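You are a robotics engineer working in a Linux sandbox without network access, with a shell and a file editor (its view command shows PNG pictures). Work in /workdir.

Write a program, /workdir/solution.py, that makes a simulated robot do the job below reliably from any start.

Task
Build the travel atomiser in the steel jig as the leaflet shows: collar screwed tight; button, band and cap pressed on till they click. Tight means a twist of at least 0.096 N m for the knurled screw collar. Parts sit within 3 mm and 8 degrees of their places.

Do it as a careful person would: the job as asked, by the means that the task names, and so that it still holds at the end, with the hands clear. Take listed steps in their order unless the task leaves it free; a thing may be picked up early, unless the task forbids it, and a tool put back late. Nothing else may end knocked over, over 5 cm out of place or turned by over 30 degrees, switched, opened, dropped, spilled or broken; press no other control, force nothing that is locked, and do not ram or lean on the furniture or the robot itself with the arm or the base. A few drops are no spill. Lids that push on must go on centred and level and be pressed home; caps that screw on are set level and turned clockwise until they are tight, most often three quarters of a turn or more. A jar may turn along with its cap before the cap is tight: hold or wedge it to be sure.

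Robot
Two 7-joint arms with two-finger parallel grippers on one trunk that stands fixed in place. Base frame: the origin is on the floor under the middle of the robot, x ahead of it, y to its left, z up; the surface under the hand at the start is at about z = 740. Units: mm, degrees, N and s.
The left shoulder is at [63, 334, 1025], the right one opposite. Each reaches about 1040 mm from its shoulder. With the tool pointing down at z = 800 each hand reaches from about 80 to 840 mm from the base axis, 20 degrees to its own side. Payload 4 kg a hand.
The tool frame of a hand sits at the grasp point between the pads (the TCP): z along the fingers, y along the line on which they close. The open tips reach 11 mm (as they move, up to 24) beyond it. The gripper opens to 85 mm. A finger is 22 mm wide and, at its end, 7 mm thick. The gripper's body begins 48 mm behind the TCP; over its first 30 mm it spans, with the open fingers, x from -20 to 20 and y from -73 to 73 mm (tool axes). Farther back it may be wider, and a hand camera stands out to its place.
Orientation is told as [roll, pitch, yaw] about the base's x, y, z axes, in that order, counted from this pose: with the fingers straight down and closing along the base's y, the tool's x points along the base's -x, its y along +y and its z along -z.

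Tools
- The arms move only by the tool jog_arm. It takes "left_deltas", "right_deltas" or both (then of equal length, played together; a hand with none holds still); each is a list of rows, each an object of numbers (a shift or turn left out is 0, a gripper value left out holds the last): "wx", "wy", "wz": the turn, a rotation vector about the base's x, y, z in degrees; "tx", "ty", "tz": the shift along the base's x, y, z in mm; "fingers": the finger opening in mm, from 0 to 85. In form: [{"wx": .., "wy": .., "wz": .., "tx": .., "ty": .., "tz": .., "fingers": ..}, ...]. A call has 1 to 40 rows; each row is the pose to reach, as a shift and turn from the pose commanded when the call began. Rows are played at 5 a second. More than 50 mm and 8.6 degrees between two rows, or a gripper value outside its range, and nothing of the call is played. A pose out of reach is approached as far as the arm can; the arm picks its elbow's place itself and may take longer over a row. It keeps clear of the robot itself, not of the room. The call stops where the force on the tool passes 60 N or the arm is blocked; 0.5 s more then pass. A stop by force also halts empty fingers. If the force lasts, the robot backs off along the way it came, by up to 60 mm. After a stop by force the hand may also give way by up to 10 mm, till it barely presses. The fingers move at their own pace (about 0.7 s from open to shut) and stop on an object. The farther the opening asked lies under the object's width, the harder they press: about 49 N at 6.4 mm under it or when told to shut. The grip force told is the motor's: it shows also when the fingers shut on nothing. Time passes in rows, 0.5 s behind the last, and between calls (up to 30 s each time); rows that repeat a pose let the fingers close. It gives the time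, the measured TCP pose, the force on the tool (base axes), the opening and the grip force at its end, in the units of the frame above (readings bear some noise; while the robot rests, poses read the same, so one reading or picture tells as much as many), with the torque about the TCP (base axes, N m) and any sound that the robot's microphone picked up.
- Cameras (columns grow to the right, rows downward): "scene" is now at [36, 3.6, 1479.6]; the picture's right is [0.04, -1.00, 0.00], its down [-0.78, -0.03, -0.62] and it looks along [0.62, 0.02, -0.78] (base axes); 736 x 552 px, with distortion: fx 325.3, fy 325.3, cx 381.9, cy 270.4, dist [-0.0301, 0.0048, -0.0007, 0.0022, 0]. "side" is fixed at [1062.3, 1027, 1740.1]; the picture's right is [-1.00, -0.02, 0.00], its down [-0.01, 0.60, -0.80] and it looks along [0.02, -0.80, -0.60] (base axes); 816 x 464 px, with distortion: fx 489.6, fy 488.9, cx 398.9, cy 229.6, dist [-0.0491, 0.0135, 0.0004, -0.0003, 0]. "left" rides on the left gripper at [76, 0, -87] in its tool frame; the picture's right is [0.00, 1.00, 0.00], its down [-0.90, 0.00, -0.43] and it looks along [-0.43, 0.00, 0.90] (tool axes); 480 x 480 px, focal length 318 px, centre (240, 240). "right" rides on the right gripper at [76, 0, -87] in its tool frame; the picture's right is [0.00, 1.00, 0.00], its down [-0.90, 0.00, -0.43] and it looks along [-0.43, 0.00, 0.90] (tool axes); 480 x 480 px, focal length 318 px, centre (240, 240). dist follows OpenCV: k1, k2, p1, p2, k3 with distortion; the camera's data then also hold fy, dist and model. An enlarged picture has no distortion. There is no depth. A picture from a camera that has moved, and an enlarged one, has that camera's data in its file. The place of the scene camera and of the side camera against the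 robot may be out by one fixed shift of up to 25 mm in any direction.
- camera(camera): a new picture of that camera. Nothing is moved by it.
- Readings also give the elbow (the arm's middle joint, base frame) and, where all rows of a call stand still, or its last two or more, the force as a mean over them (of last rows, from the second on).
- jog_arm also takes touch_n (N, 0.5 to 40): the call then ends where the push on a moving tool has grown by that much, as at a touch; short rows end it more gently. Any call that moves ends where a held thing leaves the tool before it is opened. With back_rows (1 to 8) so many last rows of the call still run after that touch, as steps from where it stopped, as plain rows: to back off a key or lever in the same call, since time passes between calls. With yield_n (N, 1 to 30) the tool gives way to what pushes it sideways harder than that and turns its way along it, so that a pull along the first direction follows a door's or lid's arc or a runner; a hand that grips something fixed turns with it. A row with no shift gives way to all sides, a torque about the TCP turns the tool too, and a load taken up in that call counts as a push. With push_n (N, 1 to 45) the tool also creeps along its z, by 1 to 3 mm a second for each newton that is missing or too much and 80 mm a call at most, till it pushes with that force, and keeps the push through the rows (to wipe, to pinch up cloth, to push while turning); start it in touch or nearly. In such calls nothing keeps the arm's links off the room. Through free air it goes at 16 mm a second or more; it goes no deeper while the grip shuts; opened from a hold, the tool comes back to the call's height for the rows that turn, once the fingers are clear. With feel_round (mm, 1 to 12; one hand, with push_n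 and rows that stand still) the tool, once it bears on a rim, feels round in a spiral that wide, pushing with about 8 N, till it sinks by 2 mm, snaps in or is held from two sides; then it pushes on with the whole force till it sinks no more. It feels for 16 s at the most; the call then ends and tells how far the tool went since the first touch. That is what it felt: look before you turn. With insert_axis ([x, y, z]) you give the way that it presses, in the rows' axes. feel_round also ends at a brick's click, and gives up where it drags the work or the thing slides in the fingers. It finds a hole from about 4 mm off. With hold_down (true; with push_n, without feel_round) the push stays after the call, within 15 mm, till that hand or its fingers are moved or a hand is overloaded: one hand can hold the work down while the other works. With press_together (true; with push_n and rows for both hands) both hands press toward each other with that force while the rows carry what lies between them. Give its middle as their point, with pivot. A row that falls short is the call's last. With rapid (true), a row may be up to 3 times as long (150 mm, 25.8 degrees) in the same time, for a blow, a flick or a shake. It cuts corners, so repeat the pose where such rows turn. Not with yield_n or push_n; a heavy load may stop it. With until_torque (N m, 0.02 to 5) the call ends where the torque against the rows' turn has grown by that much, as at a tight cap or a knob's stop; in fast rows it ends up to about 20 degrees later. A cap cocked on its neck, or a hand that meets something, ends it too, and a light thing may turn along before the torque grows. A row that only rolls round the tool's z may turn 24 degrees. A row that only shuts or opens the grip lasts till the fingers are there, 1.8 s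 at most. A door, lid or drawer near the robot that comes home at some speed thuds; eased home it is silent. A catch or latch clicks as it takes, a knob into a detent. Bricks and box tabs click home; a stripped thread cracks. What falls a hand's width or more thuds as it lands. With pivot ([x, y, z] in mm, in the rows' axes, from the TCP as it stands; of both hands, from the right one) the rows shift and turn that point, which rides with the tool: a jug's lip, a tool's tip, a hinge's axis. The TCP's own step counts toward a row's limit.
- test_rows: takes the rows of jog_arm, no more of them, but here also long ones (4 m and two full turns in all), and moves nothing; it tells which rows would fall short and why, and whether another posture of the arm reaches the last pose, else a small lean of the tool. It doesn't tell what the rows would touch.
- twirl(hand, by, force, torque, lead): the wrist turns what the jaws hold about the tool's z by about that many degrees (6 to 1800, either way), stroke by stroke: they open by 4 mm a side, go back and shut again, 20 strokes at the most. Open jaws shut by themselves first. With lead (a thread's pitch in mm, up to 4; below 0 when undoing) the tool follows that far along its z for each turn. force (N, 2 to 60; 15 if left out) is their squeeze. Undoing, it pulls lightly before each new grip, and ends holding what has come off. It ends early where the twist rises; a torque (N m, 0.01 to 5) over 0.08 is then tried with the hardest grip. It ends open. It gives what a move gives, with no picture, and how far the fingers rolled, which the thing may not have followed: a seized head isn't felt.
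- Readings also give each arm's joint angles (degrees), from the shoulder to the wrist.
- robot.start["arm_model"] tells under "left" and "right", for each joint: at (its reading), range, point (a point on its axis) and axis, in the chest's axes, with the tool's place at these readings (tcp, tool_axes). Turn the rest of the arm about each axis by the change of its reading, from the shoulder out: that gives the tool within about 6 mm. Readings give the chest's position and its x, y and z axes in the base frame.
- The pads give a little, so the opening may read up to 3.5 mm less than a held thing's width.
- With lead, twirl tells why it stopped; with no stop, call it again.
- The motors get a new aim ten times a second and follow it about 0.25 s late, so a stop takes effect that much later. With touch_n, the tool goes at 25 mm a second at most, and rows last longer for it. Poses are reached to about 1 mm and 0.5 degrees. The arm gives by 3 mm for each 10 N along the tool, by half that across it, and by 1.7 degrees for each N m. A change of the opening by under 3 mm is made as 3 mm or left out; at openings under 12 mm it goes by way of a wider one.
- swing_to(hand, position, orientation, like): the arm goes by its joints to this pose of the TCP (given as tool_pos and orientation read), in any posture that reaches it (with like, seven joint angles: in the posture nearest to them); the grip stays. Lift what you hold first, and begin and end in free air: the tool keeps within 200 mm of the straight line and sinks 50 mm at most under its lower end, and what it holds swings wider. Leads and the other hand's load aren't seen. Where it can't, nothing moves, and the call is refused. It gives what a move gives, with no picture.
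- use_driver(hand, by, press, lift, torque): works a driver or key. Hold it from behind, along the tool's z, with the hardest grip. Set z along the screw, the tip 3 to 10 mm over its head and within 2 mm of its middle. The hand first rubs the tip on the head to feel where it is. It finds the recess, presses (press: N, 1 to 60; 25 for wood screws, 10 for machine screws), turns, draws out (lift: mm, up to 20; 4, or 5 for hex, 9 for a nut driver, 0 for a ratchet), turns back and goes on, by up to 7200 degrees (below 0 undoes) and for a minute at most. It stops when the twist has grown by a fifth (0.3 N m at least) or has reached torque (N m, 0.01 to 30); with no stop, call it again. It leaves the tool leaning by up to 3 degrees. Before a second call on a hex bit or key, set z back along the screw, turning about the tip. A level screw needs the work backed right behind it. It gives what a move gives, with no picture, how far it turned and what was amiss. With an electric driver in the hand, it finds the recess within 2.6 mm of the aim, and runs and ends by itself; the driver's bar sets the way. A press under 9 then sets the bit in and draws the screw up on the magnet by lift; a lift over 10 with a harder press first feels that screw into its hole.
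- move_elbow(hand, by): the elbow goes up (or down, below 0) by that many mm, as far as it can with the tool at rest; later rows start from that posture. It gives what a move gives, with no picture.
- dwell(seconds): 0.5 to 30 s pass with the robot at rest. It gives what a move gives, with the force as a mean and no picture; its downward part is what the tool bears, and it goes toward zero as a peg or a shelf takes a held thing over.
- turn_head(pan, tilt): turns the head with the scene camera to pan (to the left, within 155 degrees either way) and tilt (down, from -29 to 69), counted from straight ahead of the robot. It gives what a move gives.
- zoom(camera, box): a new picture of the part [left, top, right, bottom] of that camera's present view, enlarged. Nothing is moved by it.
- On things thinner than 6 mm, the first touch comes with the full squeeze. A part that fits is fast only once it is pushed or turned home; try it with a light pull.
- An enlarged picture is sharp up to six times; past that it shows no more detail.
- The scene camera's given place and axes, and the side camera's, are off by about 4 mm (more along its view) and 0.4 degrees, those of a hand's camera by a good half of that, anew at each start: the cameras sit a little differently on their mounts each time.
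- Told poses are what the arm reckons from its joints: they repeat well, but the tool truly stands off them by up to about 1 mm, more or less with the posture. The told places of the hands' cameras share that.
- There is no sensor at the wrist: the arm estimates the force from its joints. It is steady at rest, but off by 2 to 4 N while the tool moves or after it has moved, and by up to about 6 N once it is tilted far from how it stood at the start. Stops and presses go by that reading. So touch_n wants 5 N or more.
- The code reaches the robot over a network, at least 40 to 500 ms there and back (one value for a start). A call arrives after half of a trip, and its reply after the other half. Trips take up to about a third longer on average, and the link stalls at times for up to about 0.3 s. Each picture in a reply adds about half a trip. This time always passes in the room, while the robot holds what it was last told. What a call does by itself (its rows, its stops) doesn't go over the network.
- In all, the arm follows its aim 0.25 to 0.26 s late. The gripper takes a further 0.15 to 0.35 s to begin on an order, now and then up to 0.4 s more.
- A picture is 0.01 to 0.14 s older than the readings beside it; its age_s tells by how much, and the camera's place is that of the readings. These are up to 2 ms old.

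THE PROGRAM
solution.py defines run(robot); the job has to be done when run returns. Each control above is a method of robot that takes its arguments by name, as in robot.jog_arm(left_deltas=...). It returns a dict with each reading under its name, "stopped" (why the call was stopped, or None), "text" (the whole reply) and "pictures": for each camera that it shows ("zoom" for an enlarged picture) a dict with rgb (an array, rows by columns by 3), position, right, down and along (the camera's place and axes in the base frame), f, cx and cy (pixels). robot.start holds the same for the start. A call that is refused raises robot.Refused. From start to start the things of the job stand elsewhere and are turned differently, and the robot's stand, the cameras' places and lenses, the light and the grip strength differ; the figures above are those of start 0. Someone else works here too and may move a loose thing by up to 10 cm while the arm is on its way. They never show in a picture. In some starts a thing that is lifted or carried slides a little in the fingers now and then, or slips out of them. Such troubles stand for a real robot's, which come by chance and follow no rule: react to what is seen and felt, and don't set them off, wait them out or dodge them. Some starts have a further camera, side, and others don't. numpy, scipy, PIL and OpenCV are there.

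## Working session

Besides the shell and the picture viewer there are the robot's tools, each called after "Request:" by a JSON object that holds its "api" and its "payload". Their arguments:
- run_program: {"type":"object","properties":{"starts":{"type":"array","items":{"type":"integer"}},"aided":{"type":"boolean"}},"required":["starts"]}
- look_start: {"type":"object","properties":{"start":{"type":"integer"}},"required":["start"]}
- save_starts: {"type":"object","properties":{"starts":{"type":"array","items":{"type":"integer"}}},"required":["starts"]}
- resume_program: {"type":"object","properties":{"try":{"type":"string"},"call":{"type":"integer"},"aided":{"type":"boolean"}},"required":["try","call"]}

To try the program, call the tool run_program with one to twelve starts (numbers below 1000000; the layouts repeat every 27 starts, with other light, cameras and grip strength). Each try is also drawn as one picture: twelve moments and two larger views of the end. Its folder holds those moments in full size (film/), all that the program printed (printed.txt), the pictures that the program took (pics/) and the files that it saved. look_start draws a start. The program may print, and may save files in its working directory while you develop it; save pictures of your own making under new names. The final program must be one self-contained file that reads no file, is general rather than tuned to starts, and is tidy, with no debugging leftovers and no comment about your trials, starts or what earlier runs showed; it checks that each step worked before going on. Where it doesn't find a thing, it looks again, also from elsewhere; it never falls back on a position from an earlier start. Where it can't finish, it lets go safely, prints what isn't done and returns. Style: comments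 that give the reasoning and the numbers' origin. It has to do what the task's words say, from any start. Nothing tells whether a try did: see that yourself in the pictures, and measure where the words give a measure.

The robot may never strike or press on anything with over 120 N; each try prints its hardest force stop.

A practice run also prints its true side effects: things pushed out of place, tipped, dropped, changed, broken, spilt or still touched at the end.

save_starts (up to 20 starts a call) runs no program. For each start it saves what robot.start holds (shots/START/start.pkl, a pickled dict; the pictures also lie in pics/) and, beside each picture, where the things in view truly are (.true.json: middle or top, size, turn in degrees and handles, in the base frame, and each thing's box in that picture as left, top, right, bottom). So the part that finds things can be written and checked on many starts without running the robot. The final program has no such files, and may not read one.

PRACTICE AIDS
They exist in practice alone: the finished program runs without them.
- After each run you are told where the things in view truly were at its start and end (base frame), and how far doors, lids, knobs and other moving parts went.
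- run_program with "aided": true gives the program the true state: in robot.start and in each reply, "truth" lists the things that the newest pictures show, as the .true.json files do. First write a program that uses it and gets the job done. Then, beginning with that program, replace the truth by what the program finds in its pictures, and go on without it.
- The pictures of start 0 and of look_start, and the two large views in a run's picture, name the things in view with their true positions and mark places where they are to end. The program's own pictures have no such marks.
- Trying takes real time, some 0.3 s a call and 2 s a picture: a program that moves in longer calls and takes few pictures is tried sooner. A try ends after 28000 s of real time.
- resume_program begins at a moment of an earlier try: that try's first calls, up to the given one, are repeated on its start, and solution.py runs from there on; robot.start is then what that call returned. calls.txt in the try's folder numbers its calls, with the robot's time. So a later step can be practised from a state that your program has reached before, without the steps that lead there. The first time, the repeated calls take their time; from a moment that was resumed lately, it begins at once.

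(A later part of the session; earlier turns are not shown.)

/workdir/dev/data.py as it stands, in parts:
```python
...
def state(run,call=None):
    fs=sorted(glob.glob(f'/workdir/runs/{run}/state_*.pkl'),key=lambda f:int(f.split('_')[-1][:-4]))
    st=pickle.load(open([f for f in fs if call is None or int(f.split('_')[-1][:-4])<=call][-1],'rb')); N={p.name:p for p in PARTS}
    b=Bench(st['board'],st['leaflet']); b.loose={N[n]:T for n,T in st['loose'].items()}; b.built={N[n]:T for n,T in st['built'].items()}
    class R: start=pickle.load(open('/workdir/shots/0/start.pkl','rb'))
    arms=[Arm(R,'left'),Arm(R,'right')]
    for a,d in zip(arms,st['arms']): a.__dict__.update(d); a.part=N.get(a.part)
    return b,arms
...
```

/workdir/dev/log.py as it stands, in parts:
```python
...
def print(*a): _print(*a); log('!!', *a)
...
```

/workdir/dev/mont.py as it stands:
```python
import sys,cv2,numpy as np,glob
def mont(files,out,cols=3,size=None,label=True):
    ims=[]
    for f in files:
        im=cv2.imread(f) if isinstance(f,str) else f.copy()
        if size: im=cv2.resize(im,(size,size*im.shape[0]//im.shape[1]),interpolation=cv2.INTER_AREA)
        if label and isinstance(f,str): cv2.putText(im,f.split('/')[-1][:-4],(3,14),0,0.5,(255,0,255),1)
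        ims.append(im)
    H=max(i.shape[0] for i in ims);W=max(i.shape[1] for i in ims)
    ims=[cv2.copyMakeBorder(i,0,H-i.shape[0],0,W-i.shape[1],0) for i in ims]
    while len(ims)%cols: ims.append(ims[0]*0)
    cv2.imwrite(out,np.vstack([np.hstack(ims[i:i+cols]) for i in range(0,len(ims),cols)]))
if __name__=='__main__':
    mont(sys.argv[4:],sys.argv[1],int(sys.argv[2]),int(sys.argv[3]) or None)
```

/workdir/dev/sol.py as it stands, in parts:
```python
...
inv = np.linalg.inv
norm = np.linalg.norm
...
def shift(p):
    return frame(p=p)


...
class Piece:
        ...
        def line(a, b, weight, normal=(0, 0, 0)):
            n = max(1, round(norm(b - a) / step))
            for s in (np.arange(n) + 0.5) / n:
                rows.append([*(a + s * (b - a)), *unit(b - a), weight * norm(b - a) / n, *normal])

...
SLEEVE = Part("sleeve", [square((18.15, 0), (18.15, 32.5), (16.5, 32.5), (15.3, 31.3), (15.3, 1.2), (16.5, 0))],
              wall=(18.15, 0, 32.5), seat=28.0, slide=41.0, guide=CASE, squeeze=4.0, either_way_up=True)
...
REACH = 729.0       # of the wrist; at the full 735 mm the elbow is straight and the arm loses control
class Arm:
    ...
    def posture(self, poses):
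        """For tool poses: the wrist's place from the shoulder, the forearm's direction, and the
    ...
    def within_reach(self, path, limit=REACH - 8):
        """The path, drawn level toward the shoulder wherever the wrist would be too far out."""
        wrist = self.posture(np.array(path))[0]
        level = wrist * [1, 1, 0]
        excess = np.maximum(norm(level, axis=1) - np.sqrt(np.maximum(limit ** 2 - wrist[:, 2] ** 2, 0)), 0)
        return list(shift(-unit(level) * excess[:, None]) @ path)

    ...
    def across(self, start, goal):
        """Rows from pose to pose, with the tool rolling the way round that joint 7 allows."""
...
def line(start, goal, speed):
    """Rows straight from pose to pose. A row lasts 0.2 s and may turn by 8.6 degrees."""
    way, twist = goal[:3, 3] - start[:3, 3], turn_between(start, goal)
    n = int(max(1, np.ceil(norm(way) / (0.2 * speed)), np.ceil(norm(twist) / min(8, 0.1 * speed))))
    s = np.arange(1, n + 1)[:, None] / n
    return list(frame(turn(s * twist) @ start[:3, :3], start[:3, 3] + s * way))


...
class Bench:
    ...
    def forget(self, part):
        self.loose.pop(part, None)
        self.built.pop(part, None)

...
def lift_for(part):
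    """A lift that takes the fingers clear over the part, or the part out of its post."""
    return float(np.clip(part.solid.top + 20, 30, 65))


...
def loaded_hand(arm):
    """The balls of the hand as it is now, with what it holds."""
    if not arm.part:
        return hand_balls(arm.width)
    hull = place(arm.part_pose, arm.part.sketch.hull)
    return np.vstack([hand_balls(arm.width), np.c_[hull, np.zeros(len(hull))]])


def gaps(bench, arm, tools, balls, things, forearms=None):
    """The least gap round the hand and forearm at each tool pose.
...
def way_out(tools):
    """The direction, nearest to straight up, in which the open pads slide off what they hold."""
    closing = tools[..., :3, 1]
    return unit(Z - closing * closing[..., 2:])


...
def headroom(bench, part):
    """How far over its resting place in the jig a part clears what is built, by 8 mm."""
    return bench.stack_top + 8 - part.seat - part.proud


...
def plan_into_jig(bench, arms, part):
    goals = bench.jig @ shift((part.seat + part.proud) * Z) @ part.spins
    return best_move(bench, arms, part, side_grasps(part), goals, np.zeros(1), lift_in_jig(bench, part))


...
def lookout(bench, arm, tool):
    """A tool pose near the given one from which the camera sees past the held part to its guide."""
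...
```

```bash
cd /workdir; export OMP_NUM_THREADS=1 OPENBLAS_NUM_THREADS=1; grep -E "^parts" runs/041_start5/log.txt | head -3 | grep -oE "band [^|]*"; grep -B2 -A12 "no route" runs/041_start6/log.txt | cut -c1-200 | tr -s ' '; cat > tmp/t9.py <<'E'
import sys; sys.path.insert(0,"/workdir/dev")
from data import *
b,arms=state('041_start19',356)
pl=plan_into_jig(b,arms,SLEEVE); arm=pl.arm
tool=pl.start@pl.grasp; arm.aim=arm.pose=shift(lift_for(SLEEVE)*way_out(tool))@tool
arm.joints=np.array([11.7,65.1,-4.3,44.2,-9.9,97.,-27.8]); arm.part=SLEEVE; arm.part_pose=inv(pl.grasp); arm.width=35.8; b.forget(SLEEVE)
goal=lookout(b,arm,shift((10+headroom(b,SLEEVE))*Z)@pl.goal@pl.grasp)
print(arm.aim,goal,arm.posture(goal)[2:])
balls, things = loaded_hand(arm), b.things(but=arm.part)
ends=np.array([arm.aim,goal]); print(gaps(b,arm,ends,balls,things))
limit = max(REACH - 8, *norm(arm.posture(ends)[0], axis=1))
for height in b.board[2, 3] + np.array([0, 130, 170, 210, 250, 300]):
    up, over = (shift(max(height - T[2, 3], 0) * Z) @ T for T in ends)
    rising = line(arm.aim, up, 150) + [up] if up[2, 3] > arm.aim[2, 3] else []
    sinking = [over] + line(over, goal, 150) if over[2, 3] > goal[2, 3] else []
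    path = arm.within_reach(rising + arm.across(up, over) + sinking, limit)
    P=np.array(path); print(height); print(' gap',gaps(b,arm,P,balls,things).round().astype(int)); print(' bend',arm.posture(P)[2].round().astype(int))
E
python tmp/t9.py
```

```text
band [636. -11. 766.] t86 ERR [ 94.5 257.9  22.4] tilt 0 
band [685.  -9. 778.] t4 ERR [144.1 259.7  33.9] tilt 0 
band [685.  -9. 778.] t3 ERR [144.1 260.1  33.6] tilt 0 MISSING []
 elbow would hit
 elbow would hit
 no route left [41.2 52.6 29.1 72.4 -5.4 38.8 64.5] (np.float64(49.16210778140381), np.float64(29.434045868159075)) (np.float64(76.64075461944626), np.float64(-102.8956111124101))
 hover 0.96 119 [0.4 0.6 0. ]
 grip short 0.8 w 22.8 [-0.5 -0.4 1.1]
 elbow sunk 16
 jig 0.64 965 [ 1.1 1.4 -0.2] 0.2
 case 0.81 306 [-0. 0.6 0. ] -0.2
 vial 0.84 194 [0.4 0.9 0. ] 0.3
 neck seal 0.68 52 [ 0.2 0.8 -0. ] 0.0
 pump 0.91 126 [ 0.6 1.6 -0. ] 0.0
 held 1.00 132 [-0.4 0. 0.4] [-0. -0.2 0. ] w 22.8 ERR [ 0. 0.7 -1. ] tilt 1
 in short 0.5 (0, 0, 0) [-0.9 -0.2 2.3] w 22.8 TRUE [736.0, -110.0] [843.0, 861.0] tilt 0 yaw 150.0
== collar 1 call 349 t 547 real 779 cpu 89
 examine 0.97 of [97.] moved [-0. -0.4 1.1] tilt 0.2 ERR [-0.5 0.6 0.1] tilt 0 IN [-0.1 -0.4 7.1] 3.0
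[[   0.84   -0.24   -0.48  572.57]
 [  -0.22   -0.97    0.11 -136.69]
 [  -0.5     0.01   -0.87  829.95]
 [   0.      0.      0.      1.  ]] [[ -0.87   0.     0.5  731.49]
 [  0.     1.    -0.   -60.61]
 [ -0.5   -0.    -0.87 933.39]
 [  0.     0.     0.     1.  ]] (np.float64(47.19397711004222), np.float64(-126.70181874144741))
[31.79 21.42]
750.6825198430699
 gap [40 47 41 34 28 28 30 35 63 66 70 73 65 60 56 51 45 40 34 29 24 20 14  8  3  2  3  6 10 15 21]
 bend [96 94 93 91 89 87 86 84 82 80 79 77 75 73 72 70 68 67 65 63 61 60 58 57 55 54 52 51 50 48 47]
880.6825198430699
 gap [ 44  57  57  64  71  78  85  90  95  96  97  99 101 102 104 106 109 111  59  54  49  40  34  28  21  16  12   9   9  10  11  13  17  21]
 bend [100 104 104 102 100  98  96  95  93  91  89  87  85  83  81  79  77  75  73  71  69  68  66  64  62  60  58  56  55  53  51  50  49  47]
920.6825198430699
 gap [ 43  54  66  77  77  83  90  96 102 106 111 115 119 123 128 128 129 130 131 132 132 132 132  50  37  31  26  22  19  16  15  15  15  16  18  21]
 bend [100 103 106 109 109 107 105 103 101  99  97  95  93  91  89  87  85  83  80  78  76  74  72  70  68  65  63  61  59  57  56  54  52  50  49  47]
960.6825198430699
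 gap [ 45  58  71  84  97  97 103 109 116 121 125 130 134 138 142 146 150 154 159 164 165 165 165 164 164 164 163 163 164 164 165 165 165 162 160 160 160 160  21]
 bend [101 104 107 111 115 115 114 112 110 108 106 103 101  99  97  95  93  90  88  86  84  81  79  77  74  72  70  68  66  64  62  59  58  56  54  52  50  50  47]
1000.6825198430699
 gap [ 46  60  74  89 103 115 115 122 129 136 141 145 150 154 158 162 166 170 174 179 184 189 193 196 197 199 201 203 203 203 197 192 188 185 182 180 180 180 180 169 158  21]
 bend [101 104 108 113 118 122 122 121 120 118 115 113 111 109 107 104 102 100  97  95  93  90  88  86  83  81  79  76  74  72  70  67  65  63  61  59  57  55  55  53  50  47]
1050.68251984307
 gap [ 46  59  73  87 101 114 119 123 123 130 137 144 151 156 162 168 174 180 186 193 199 204 209 214 218 221 222 224 226 230 234 228 222 217 213 210 207 205 205 206 206 191
 176 162  21]
 bend [101 104 108 112 117 122 124 126 126 125 124 122 121 120 118 117 115 114 112 110 109 106 103 101  98  95  93  90  88  85  83  80  78  76  73  71  69  67  64  62  62  58
  54  51  47]
```

```bash
cd /workdir && wc -l src/*.py && cat dev/build.py && cat dev/sm.sh dev/lg.sh dev/ed.py dev/data.py && ls runs | tail -20
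```

```text
   273 src/a_geometry.py
    97 src/b_things.py
   249 src/c_arm.py
   279 src/d_views.py
   322 src/e_bench.py
   341 src/f_plan.py
   541 src/g_job.py
  2102 total
import sys,glob,re
src=''.join(open(f).read() for f in sorted(glob.glob('/workdir/src/*.py')))
final='--final' in sys.argv
open('/workdir/dev/sol.py','w').write(src+open('/workdir/dev/nolog.py').read())
if final: src=''.join(re.sub(r'# (.*)  #F$',r'\1',l) for l in src.splitlines(True) if not l.rstrip().endswith('#D'))
else:
    src+=open('/workdir/dev/log.py').read()
    for f in sys.argv[1:]: src+='\n\n'+(open(f).read() if f.endswith('.py') else 'RESUME = (RESUME or []) + [%r]\n'%('/workdir/'+f))
open('/workdir/solution.py','w').write(src)
#!/bin/bash
# sm.sh run: one compact summary for each start
for d in /workdir/runs/$1_start*; do
 echo "--- $(basename $d) $(grep '^end' $d/log.txt) | sunk $(grep -c 'elbow sunk' $d/log.txt) wouldhit $(grep -c 'would hit' $d/log.txt) noroute $(grep -c 'no route' $d/log.txt) | $(grep '^==' $d/log.txt | awk '{print $2}' | uniq -c | awk '{printf "%s%s ", substr($2,1,3), $1}')"
 grep "leant\|blocked\|Traceback\|Error\|thud\|crack" $d/log.txt | cut -c1-170 | tr -s ' ' | head -${2:-6}
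done
#!/bin/bash
# lg.sh run start [from-regex] [lines]
f=$(ls -d /workdir/runs/$1_start$2)/log.txt
grep -v "camera off" $f | sed -E "s/.hardest press of base[^N]*N.(, )?//" | sed -E "s/\"(left|right) joints allow[^\"]*\"(, )?//; s/np.float64\(([^)]*)\)/\1/g; s/\(.{4,5} hand\): the force on the tool changed.*/touch/" | grep -v "jog_arm \[\]" | grep -v "swing_to \[\]" | sed -n "/${3:-.}/,\$p" | head -${4:-400} | cut -c1-${5:-150} | tr -s ' '
def sub(f,a,b,n=1):
    f='/workdir/src/'+{'a':'a_geometry','b':'b_things','c':'c_arm','d':'d_views','e':'e_bench','f':'f_plan','g':'g_job'}[f]+'.py' if len(f)==1 else f
    s=open(f).read(); assert a in s,(f,a); open(f,'w').write(s.replace(a,b,n))
def between(f,a,b,new):
    f='/workdir/src/'+{'a':'a_geometry','b':'b_things','c':'c_arm','d':'d_views','e':'e_bench','f':'f_plan','g':'g_job'}[f]+'.py' if len(f)==1 else f
    s=open(f).read(); i=s.index(a); j=s.index(b,i) if b else len(s); open(f,'w').write(s[:i]+new+s[j:])
import pickle,glob,sys,time,json,re
sys.path.insert(0,'/workdir/dev')
from sol import *
from mont import mont
np.set_printoptions(precision=2,suppress=True,linewidth=170)
KEY={'case':CASE,'vial':VIAL,'seal':SEAL,'pump':PUMP,'collar':COLLAR,'button':BUTTON,'sleeve':SLEEVE,'band':BAND,'cap':CAP}
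_View=View
def View(pic,arm,with_hand=False):
    arm.pose=frame(Rotation.from_matrix(np.stack([pic['right'],pic['down'],pic['along']],1)).as_matrix(),pic['position'])@inv(HAND_CAMERA)
    return _View(pic,arm,with_hand)
def kept(run,pat):
    out=[]
    for d in pickle.load(open(f'/workdir/runs/{run}/views.pkl','rb')):
        if re.search(pat,d['tag']):
            a=FakeArm(d['side']); a.mount=d['mount']; a.width=d['width']; a.pose=d['told']@inv(HAND_CAMERA)
            v=_View(dict(f=d['f'],cx=d['centre'][0]+.5,cy=d['centre'][1]+.5,rgb=cv2.imdecode(d['png'],1)),a,d['with_hand']); v.tag=d['tag']; v.poses=d['poses']; v.call=d['call']; out.append(v)
    return out
def state(run,call=None):
    fs=sorted(glob.glob(f'/workdir/runs/{run}/state_*.pkl'),key=lambda f:int(f.split('_')[-1][:-4]))
    st=pickle.load(open([f for f in fs if call is None or int(f.split('_')[-1][:-4])<=call][-1],'rb')); N={p.name:p for p in PARTS}
    b=Bench(st['board'],st['leaflet']); b.loose={N[n]:T for n,T in st['loose'].items()}; b.built={N[n]:T for n,T in st['built'].items()}
    class R: start=pickle.load(open('/workdir/shots/0/start.pkl','rb'))
    arms=[Arm(R,'left'),Arm(R,'right')]
    for a,d in zip(arms,st['arms']): a.__dict__.update(d); a.part=N.get(a.part)
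    return b,arms
class FakeArm:
    def __init__(s,side): s.side=side; s.mount=np.eye(4); s.camera=HAND_CAMERA; s.width=85.2; s.sign=1 if side=='left' else -1
def starts(): return sorted({int(f.split('start')[1].split('/')[0]) for f in glob.glob('/workdir/runs/*/survey.pkl') if '022_' not in f})
def load(s):
    D=pickle.load(open(sorted(glob.glob(f'/workdir/runs/*_start{s}/survey.pkl'))[-1],'rb'))
    arms={h:FakeArm(h) for h in('left','right')}
    over=[View(d['pic'],arms[d['side']]) for d in D['data'] if d['tag']=='over']
    sur=[View(d['pic'],arms[d['side']]) for d in D['data'] if d['tag']=='survey']
    jig=[View(d['jig'],arms[d['side']]) for d in D['data'] if 'jig' in d]
    return arms,over,sur,jig,D['truth'],D
def overlay(v,items,sc=2,box=None):
    im=cv2.resize(v.rgb[:,:,::-1],None,fx=sc,fy=sc,interpolation=cv2.INTER_CUBIC)
    for k,(shape,T) in enumerate(items):
        vis=shape.in_sight(place(inv(T),v.eye))
        for u in (v.pixel(place(T,shape.points[vis]))+.5)*sc-.5:
            if abs(u).max()<5000: cv2.circle(im,tuple(np.round(u*8).astype(int).tolist()),6,[(255,255,0),(255,0,255),(0,0,255),(255,0,0)][k%4],-1,cv2.LINE_AA,3)
    if box is not None:
        c=v.pixel(box[0])*sc; h=box[1]*v.scale(box[0])*sc; z=160/h
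        im=cv2.warpAffine(im,np.array([[z,0,160-z*c[0]],[0,z,160-z*c[1]]]),(320,320),flags=cv2.INTER_AREA)
    return im
def pads_of(arms,D):
    return [find_pads(View(next(d for d in D['data'] if d['side']==h)['pic'],arms[h],True)) for h in arms]
def bench_of(s):
    arms,over,sur,jig,truth,D=load(s); B,m,L=pickle.load(open('/workdir/tmp/cal.pkl','rb'))[s]
    for h in arms: arms[h].mount=m[h]
    return Bench(B,L),over,sur,truth,D,arms
def err(part,T,t):
    return norm(place(T,part.solid.middle)-t['centre']),angle(T[:3,2],Z)
040_start18
040_start20
040_start24
040_start4
040_start5
040_start6
040_start7
040_start9
041_start13
041_start14
041_start15
041_start16
041_start19
041_start20
041_start4
041_start5
041_start6
041_start9
042_start13
043_start13
```

```bash
cd /workdir && cat src/a_geometry.py src/b_things.py
```

```text
"""Builds the travel atomiser in its steel jig.

The leaflet's order is: case, vial, neck seal, pump, collar, button, sleeve, band, cap.

Every part is a square or round body with a known profile. It is found by matching the
profile's edges in the hand cameras' pictures, since the metal mirrors its surroundings and
the vial is glass. For each part a hand and a grasp are chosen that suit both the way it lies
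and its place in the jig. Over the jig the part is measured in the fingers, set in under a
force limit, pressed or screwed home, and looked at again.

Units are mm, degrees and N. A pose is a 4 x 4 matrix. A part's own frame has its origin in the
middle of its foot and z along its axis, upward as it sits in the finished atomiser.
"""
from collections import namedtuple
from functools import cache, cached_property, partial
from itertools import product
from types import SimpleNamespace

import cv2
import numpy as np
from scipy import sparse
from scipy.spatial.transform import Rotation

X, Y, Z = np.eye(3)
inv = np.linalg.inv
norm = np.linalg.norm


class Trouble(Exception):
    """A step did not work out; the text says what was seen or felt."""


# ---------------------------------------------------------------------------------------------
# Poses
# ---------------------------------------------------------------------------------------------

def frame(R=np.eye(3), p=(0.0, 0.0, 0.0)):
    """The pose, or stack of poses, with axes R and origin p."""
    R, p = np.asarray(R, float), np.asarray(p, float)
    T = np.zeros(np.broadcast_shapes(R.shape[:-2], p.shape[:-1]) + (4, 4))
    T[..., :3, :3], T[..., :3, 3], T[..., 3, 3] = R, p, 1.0
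    return T


def shift(p):
    return frame(p=p)


def turn(vector):
    """Rotation matrices for rotation vectors in degrees."""
    vector = np.asarray(vector, float)
    flat = Rotation.from_rotvec(vector.reshape(-1, 3), degrees=True).as_matrix()
    return flat.reshape(vector.shape + (3,))


def spin(degrees):
    """Poses that only turn about z."""
    return frame(turn(np.multiply.outer(degrees, Z)))


def turn_between(A, B):
    """The rotation vector, in base axes, that takes pose A's axes to pose B's."""
    return Rotation.from_matrix(B[:3, :3] @ A[:3, :3].T).as_rotvec(degrees=True)


def swing(a, b):
    """The shortest rotation vector from direction a to direction b."""
    axis = np.cross(a, b)
    return unit(axis) * np.degrees(np.arctan2(norm(axis, axis=-1), (a * b).sum(-1)))[..., None]


def turned(T, vector, pivot):
    """Pose T turned about a point."""
    return shift(pivot) @ frame(turn(vector)) @ shift(-np.asarray(pivot)) @ T


def place(T, points):
    """Points of a pose's (or of each pose's) own frame, in the outer frame."""
    if T.ndim == 2:
        return points @ T[:3, :3].T + T[:3, 3]
    return points @ np.swapaxes(T[..., :3, :3], -1, -2) + T[..., None, :3, 3]


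def unit(v):
    return v / np.maximum(norm(v, axis=-1, keepdims=True), 1e-9)


def angle(a, b):
    return np.degrees(np.arccos(np.clip((unit(a) * unit(b)).sum(-1), -1, 1)))


def wrap(degrees, period=360.0):
    return (degrees + period / 2) % period - period / 2


def heading(T):
    return np.degrees(np.arctan2(T[1, 0], T[0, 0]))


def grid(*axes):
    """All combinations of the axes' values, one to a row."""
    return np.stack(np.meshgrid(*axes, indexing="ij"), -1).reshape(-1, len(axes)).astype(float)


def in_batches(function, items, size=300):
    """A function's values for many items, taken a few at a time to spare memory."""
    return np.concatenate([function(items[i:i + size]) for i in range(0, len(items), size)])


def box_distance(points, low, high):
    """Signed distance from points to a box along the axes."""
    d = np.maximum(np.subtract(low, points), np.subtract(points, high))
    return norm(np.maximum(d, 0), axis=-1) + np.minimum(d.max(-1), 0)


# ---------------------------------------------------------------------------------------------
# Shapes
# ---------------------------------------------------------------------------------------------

def sphere(count):
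    """Directions spread evenly over the sphere (a Fibonacci spiral)."""
    z = 1 - (2 * np.arange(count) + 1) / count
    round_z = np.arange(count) * np.pi * (3 - np.sqrt(5))
    return np.stack([np.sqrt(1 - z * z) * np.cos(round_z), np.sqrt(1 - z * z) * np.sin(round_z), z], 1)


class Wires:
    """A shape known only by straight edges, with points along them every `step` mm."""

    SIDES = sphere(600)     # 8 degrees apart
    colour = None           # if given, a test for the pixels that its edges must border on

    def __init__(self, segments, step):
        points, ways = [], []
        for a, b in np.asarray(segments, float):
            n = max(2, round(norm(b - a) / step))
            points.append(a + np.outer((np.arange(n) + 0.5) / n, b - a))
            ways.append(np.tile(unit(b - a), (n, 1)))
        self.points, self.ways = np.vstack(points), np.vstack(ways)
        self.weights = np.full(len(self.points), float(step))
        self.middle = self.points.mean(0)

    def in_sight(self, eye):
        return np.ones(len(self.points), bool)

    @cached_property
    def aspects(self):
        """From each side: the points in sight and their weights, padded to one length."""
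        weights = np.array([self.in_sight(self.middle + 250 * side) * norm(np.cross(self.ways, side), axis=1)
                            for side in self.SIDES]) * self.weights
        order = np.argsort(-weights, axis=1)[:, :(weights > 0).sum(1).max()]
        return order, np.take_along_axis(weights, order, 1)


def outline(corners):
    return [(corners[i - 1], corners[i]) for i in range(len(corners))]


class Piece:
    """A profile of (half width, height) corners, swept round z as a square or as a circle.

    A third number in a corner is how surely its edge shows in a picture (1 if left out).
    """

    CELL, LOW, HIGH, WIDE = 0.1, -70.0, 100.0, 60.0     # the distance table; all pieces fit in it

    def __init__(self, square, profile, glass=False):
        self.square, self.glass = square, glass
        self.profile = np.array([(*corner, 1.0)[:3] for corner in profile], float)
        polygon = self.profile[:, :2] - [0, self.LOW]
        polygon[polygon[:, 0] == 0, 0] = -1             # the axis is no surface
        solid = np.zeros((round((self.HIGH - self.LOW) / self.CELL), round(self.WIDE / self.CELL)), np.uint8)
        cv2.fillPoly(solid, [np.round(polygon / self.CELL).astype(np.int32)], 1)
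        outside = cv2.distanceTransform(1 - solid, cv2.DIST_L2, cv2.DIST_MASK_PRECISE)
        inside = cv2.distanceTransform(solid, cv2.DIST_L2, cv2.DIST_MASK_PRECISE)
        self.table = np.round(10 * (outside - np.maximum(inside - 1, 0))).astype(np.int16)     # in tenths of a cell

    def distance(self, points):
        x, y, z = points[..., 0], points[..., 1], points[..., 2]
        r = np.maximum(abs(x), abs(y)) if self.square else np.hypot(x, y)
        rc, zc = np.minimum(r, self.WIDE - 1), np.clip(z, self.LOW, self.HIGH - 1)
        near = self.table[((zc - self.LOW) / self.CELL + 0.5).astype(int), (rc / self.CELL + 0.5).astype(int)]
        return near * (self.CELL / 10) + np.maximum(r - rc, abs(z - zc))

    def edges(self, step, least_gap):
        """Rows of point, direction, weight (in mm of edge) and, for a round wall's outline, its normal."""
        rows, kept = [], []

        def line(a, b, weight, normal=(0, 0, 0)):
            n = max(1, round(norm(b - a) / step))
            for s in (np.arange(n) + 0.5) / n:
                rows.append([*(a + s * (b - a)), *unit(b - a), weight * norm(b - a) / n, *normal])

        quarters = turn(np.outer([0, 90, 180, 270], Z))
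        for (r, z, weight), (r2, z2, weight2) in zip(self.profile, np.roll(self.profile, -1, 0)):
            if r == 0:
                continue
            if weight and all(np.hypot(r - a, z - b) >= least_gap for a, b in kept):
                kept.append((r, z))
                if self.square:
                    for R in quarters:
                        line(R @ [r, -r, z], R @ [r, r, z], weight)
                else:
                    n = max(8, round(2 * np.pi * r / step))
                    for R in turn(np.outer(np.arange(n) * 360 / n, Z)):
                        rows.append([*(R @ [r, 0, z]), *R[:, 1], weight * 2 * np.pi * r / n, 0, 0, 0])
            if r == r2 and abs(z2 - z) > 2.5 and weight * weight2:
                if self.square:     # corners inside a tube are dim
                    for R in quarters:
                        line(R @ [r, r, z], R @ [r, r, z2], min(weight, weight2) * (1 if z2 > z else 0.3))
                elif z2 > z:
                    for R in turn(np.outer(np.arange(0, 360, Solid.FACET), Z)):
                        line(R @ [r, 0, z], R @ [r, 0, z2], min(weight, weight2), R[:, 0])
        return rows


class Solid(Wires):
    """Pieces on one axis, with points along their edges every `step` mm."""

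    FACET = 10.0    # a round wall's outline is taken from lines this many degrees apart

    def __init__(self, pieces, step, least_gap=0.0):
        self.pieces = pieces
        self.square = any(piece.square for piece in pieces)
        rows = np.array([row for piece in pieces for row in piece.edges(step, least_gap)])
        self.points, self.ways, self.weights, self.normals = rows[:, :3], rows[:, 3:6], rows[:, 6], rows[:, 7:]
        corners = np.vstack([piece.profile for piece in pieces])
        self.foot, self.top, self.half = corners[:, 1].min(), corners[:, 1].max(), corners[:, 0].max()
        self.middle = Z * (self.foot + self.top) / 2
        self.hull = self.points[~self.normals.any(1)]
        self.radius = norm(self.hull - self.middle, axis=1).max()

    def distance(self, points):
        return np.min([piece.distance(points) for piece in self.pieces], 0)

    def encloses(self, points):
        """Which points lie well inside the solid's outer bounds, be it hollow there or not."""
        r = abs(points[:, :2]).max(1) if self.square else norm(points[:, :2], axis=1)
        return (r < self.half - 2) & (points[:, 2] > self.foot + 2) & (points[:, 2] < self.top - 2)

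    def hides(self, points, eye):
        """Which points this solid hides from the eye (both in its own frame)."""
        ray = unit(eye - points)
        nearest = ((self.middle - points) * ray).sum(1)
        close = np.flatnonzero(norm(points + ray * nearest[:, None] - self.middle, axis=1) < self.radius + 1)
        first = np.maximum(nearest[close] - self.radius, 0.4)
        # Steps of 1.2 mm cannot pass through the thinnest wall (2.5 mm) unnoticed.
        along = first[:, None] + np.arange(0, 2 * self.radius, 1.2)
        samples = points[close, None] + along[..., None] * ray[close, None]
        hidden = np.zeros(len(points), bool)
        for piece in self.pieces:
            if not piece.glass:
                hidden[close] |= (piece.distance(samples) < -0.12).any(1)
        return hidden

    def in_sight(self, eye):
        """Which edge points show from the eye (in the solid's own frame)."""
        level_ray = unit((eye - self.points) * [1, 1, 0])
        shown = abs((level_ray * self.normals).sum(1)) <= np.sin(np.radians(self.FACET / 2))
        shown[shown] = ~self.hides(self.points[shown], eye)
        return shown


class Group(Wires):
    """The edges that some solids, each at its pose, show to one eye. They are matched as one body."""

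    def __init__(self, things, eye):
        rows = np.vstack([np.c_[place(at, solid.points), solid.ways @ at[:3, :3].T, solid.weights]
                          [solid.in_sight(place(inv(at), eye))] for solid, at in things])
        for solid, at in things:
            rows = rows[~solid.hides(place(inv(at), rows[:, :3]), place(inv(at), eye))]
        self.points, self.ways, self.weights = rows[:, :3], rows[:, 3:6], rows[:, 6]
        self.middle = things[0][1][:3, 3]


# ---------------------------------------------------------------------------------------------
# The things of the job. Their sizes were measured in enlarged hand-camera pictures.
# ---------------------------------------------------------------------------------------------

def square(*profile, glass=False):
    return Piece(True, profile, glass)


def round_(*profile, glass=False):
    return Piece(False, profile, glass)


def is_red(rgb):
    """The seal has about three times as much red as green; wood, brass and copper have 1.8 at most."""
    return rgb[..., 0] > 2 * rgb[..., 1:].max(-1) + 5


def is_black(rgb):
    """The button has 0.1 to 0.35 of the brightness of a picture's light things."""
    return rgb.max(-1) < 0.4 * np.percentile(rgb.max(-1), 90)


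class Part:
    """One part: its shape, where the pads may take it, and how it goes into the atomiser.

    wall:    half width, lower end and upper end of the wall that the pads take
    seat:    height of its foot over the jig's foot once it is home
    proud:   how much higher it comes to rest before it is pressed or screwed home
    slide:   how far it slides down to that rest, from the last rim on which it can catch
    guide:   the part that it must be centred on (the jig if there is none)
    squeeze: how far under its width the jaws are told to close; 6.4 mm is the full 49 N
    colour:  for a part that is too small for its shape to be proof enough
    """

    def __init__(self, name, pieces, wall, seat, slide, guide=None, proud=0.0, squeeze=6.0, colour=None,
                 either_way_up=False):
        self.name, self.wall, self.width, self.squeeze = name, wall[1:], 2 * wall[0], squeeze
        self.seat, self.slide, self.guide, self.proud, self.either_way_up = seat, slide, guide, proud, either_way_up
        size = max(np.ptp(piece.profile[:, 1]) + 2 * piece.profile[:, 0].max() for piece in pieces)
        self.solid = Solid(pieces, step=np.clip(size / 30, 1.0, 2.5))
        self.sketch = Solid(pieces, step=np.clip(size / 14, 2.5, 5.0), least_gap=2.2)   # for searching
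        self.solid.colour = self.sketch.colour = colour
        self.upside_down = turned(np.eye(4), 180 * Y, self.solid.middle)
        self.spins = spin(np.arange(0, 360, 90 if self.solid.square else 15))
        self.twins = np.vstack([self.spins, self.spins @ self.upside_down]) if either_way_up else self.spins


CASE = Part("case", [square((0, 0), (17.2, 0), (17.2, 20), (14.75, 20, 0.5), (14.75, 61.7), (13.4, 61.7),
                            (12.2, 60.4), (12.2, 4, 0), (0, 4))],
            wall=(14.75, 20, 61.7), seat=8.0, slide=15.0)
VIAL = Part("vial", [square((0, 0), (11.6, 0), (11.6, 69.6), (0, 69.6), glass=True),
                     round_((8, 69.6, 0.5), (8, 79.6), (5.8, 79.6, 0.5), (5.8, 69.6, 0), glass=True),
                     square((0, 4), (9, 4), (9, 58), (0, 58))],     # the scent in it
            wall=(11.6, 0, 69.6), seat=12.0, slide=57.0, guide=CASE, squeeze=4.0)
SEAL = Part("neck seal", [round_((8, 5), (8, 10), (4.25, 10), (2.7, 8.5), (2.7, 0, 0.5), (5.3, 0), (5.3, 5, 0.5))],
            wall=(8.0, 5, 10), seat=87.0, slide=5.0, guide=VIAL, colour=is_red)
PUMP = Part("pump", [round_((0, 0), (2, 0), (2, 58, 0.5), (8, 58), (8, 61), (6, 61, 0.5), (6, 72), (5, 73),
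                            (2.25, 73, 0.5), (2.25, 78.6), (0, 78.6))],
            wall=(6.0, 61, 72), seat=39.0, slide=48.0, guide=SEAL)
COLLAR = Part("collar", [round_((11.6, 0), (11.6, 18), (6.9, 18), (6.9, 15.5, 0.3), (8.8, 15.5, 0), (8.8, 0))],
              wall=(11.6, 0, 18), seat=85.2, proud=6.0, slide=5.0, guide=PUMP)
BUTTON = Part("button", [round_((7, 0), (7, 13), (6, 14), (0, 14), (0, 6), (2.8, 6, 0), (2.8, 0))],
              wall=(7.0, 0, 13), seat=112.2, proud=2.0, slide=3.5, guide=PUMP, colour=is_black)
SLEEVE = Part("sleeve", [square((18.15, 0), (18.15, 32.5), (16.5, 32.5), (15.3, 31.3), (15.3, 1.2), (16.5, 0))],
              wall=(18.15, 0, 32.5), seat=28.0, slide=41.0, guide=CASE, squeeze=4.0, either_way_up=True)
BAND = Part("band", [square((18.5, 0), (18.5, 9.2), (16.5, 9.2), (15.3, 8), (15.3, 1.2), (16.5, 0))],
            wall=(18.5, 0, 9.2), seat=60.7, proud=1.8, slide=7.0, guide=CASE, either_way_up=True)
CAP = Part("cap", [square((17.1, 0), (17.1, 58.4), (16.8, 58.5, 0), (16.8, 62.6), (0, 62.6), (0, 59.6),
                          (12.4, 59.6, 0), (12.4, 1.6), (14, 0))],
           wall=(17.1, 0, 62.6), seat=70.3, proud=1.7, slide=9.5, guide=VIAL)
PUMP_TUBE, THREAD_PITCH = 58.0, 2.0
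PARTS = [CASE, VIAL, SEAL, PUMP, COLLAR, BUTTON, SLEEVE, BAND, CAP]     # in the leaflet's order

JIG_PIECES = [square((0, 0), (45, 0, 0.3), (45, 23.2), (19.9, 23.2), (17.9, 21.1), (17.9, 8, 0.3), (0, 8))]
JIG = Solid(JIG_PIECES, step=3.0)
JIG_SKETCH = Solid(JIG_PIECES, step=6.0, least_gap=3.0)

# The board's frame lies in the middle of its top, with y along it and x from the leaflet toward
# the jig. The jig and the wooden posts that hold the seal and the pump are fixed to it.
BOARD_HALF, BOARD_THICK = np.array([110.0, 220.0]), 12.0
JIG_ON_BOARD = shift((30, 0, 0))
CORNERS = np.array([(1, 1, 0), (-1, 1, 0), (-1, -1, 0), (1, -1, 0)])
BOARD = Wires(outline(CORNERS * [*BOARD_HALF, 0] - 2.2 * Z)     # its edges are rounded, and show that much lower
              + outline(place(JIG_ON_BOARD, CORNERS * 44.8 + 23.1 * Z)), step=5.0)
POSTS = {SEAL: (Solid([round_((12.2, 0), (12.2, 11), (6, 11, 0), (6, 0, 0))], step=2.0), shift((60, -100, 0)), 7.0),
         PUMP: (Solid([round_((10, 0), (10, 62), (3, 62, 0), (3, 0, 0))], step=2.5), shift((-45, 170, 0)), 4.0)}
# Each: the post, its place on the board, and how high over the board its part's foot hangs.
# The seal's post is taken 1 mm lower than it is, as the pads may rest on it to get all of the rim.

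# The leaflet is an A3 sheet on a stand, leaning back. Its frame lies on the table under the
# middle of its lower edge, with x out of its face and y along that edge.
LEAFLET_HALF, LEAFLET_HIGH, LEAFLET_DEEP, LEAFLET_FOOT = 210.0, 266.0, 196.0, 6.5 * Z
LEAFLET_OUT, _, LEAFLET_UP = turn(-30 * Y).T
LEAFLET = Wires(outline([LEAFLET_FOOT + LEAFLET_HALF * side * Y + up * LEAFLET_UP
                         for side, up in ((1, 0), (-1, 0), (-1, 297), (1, 297))]), step=8.0)
```

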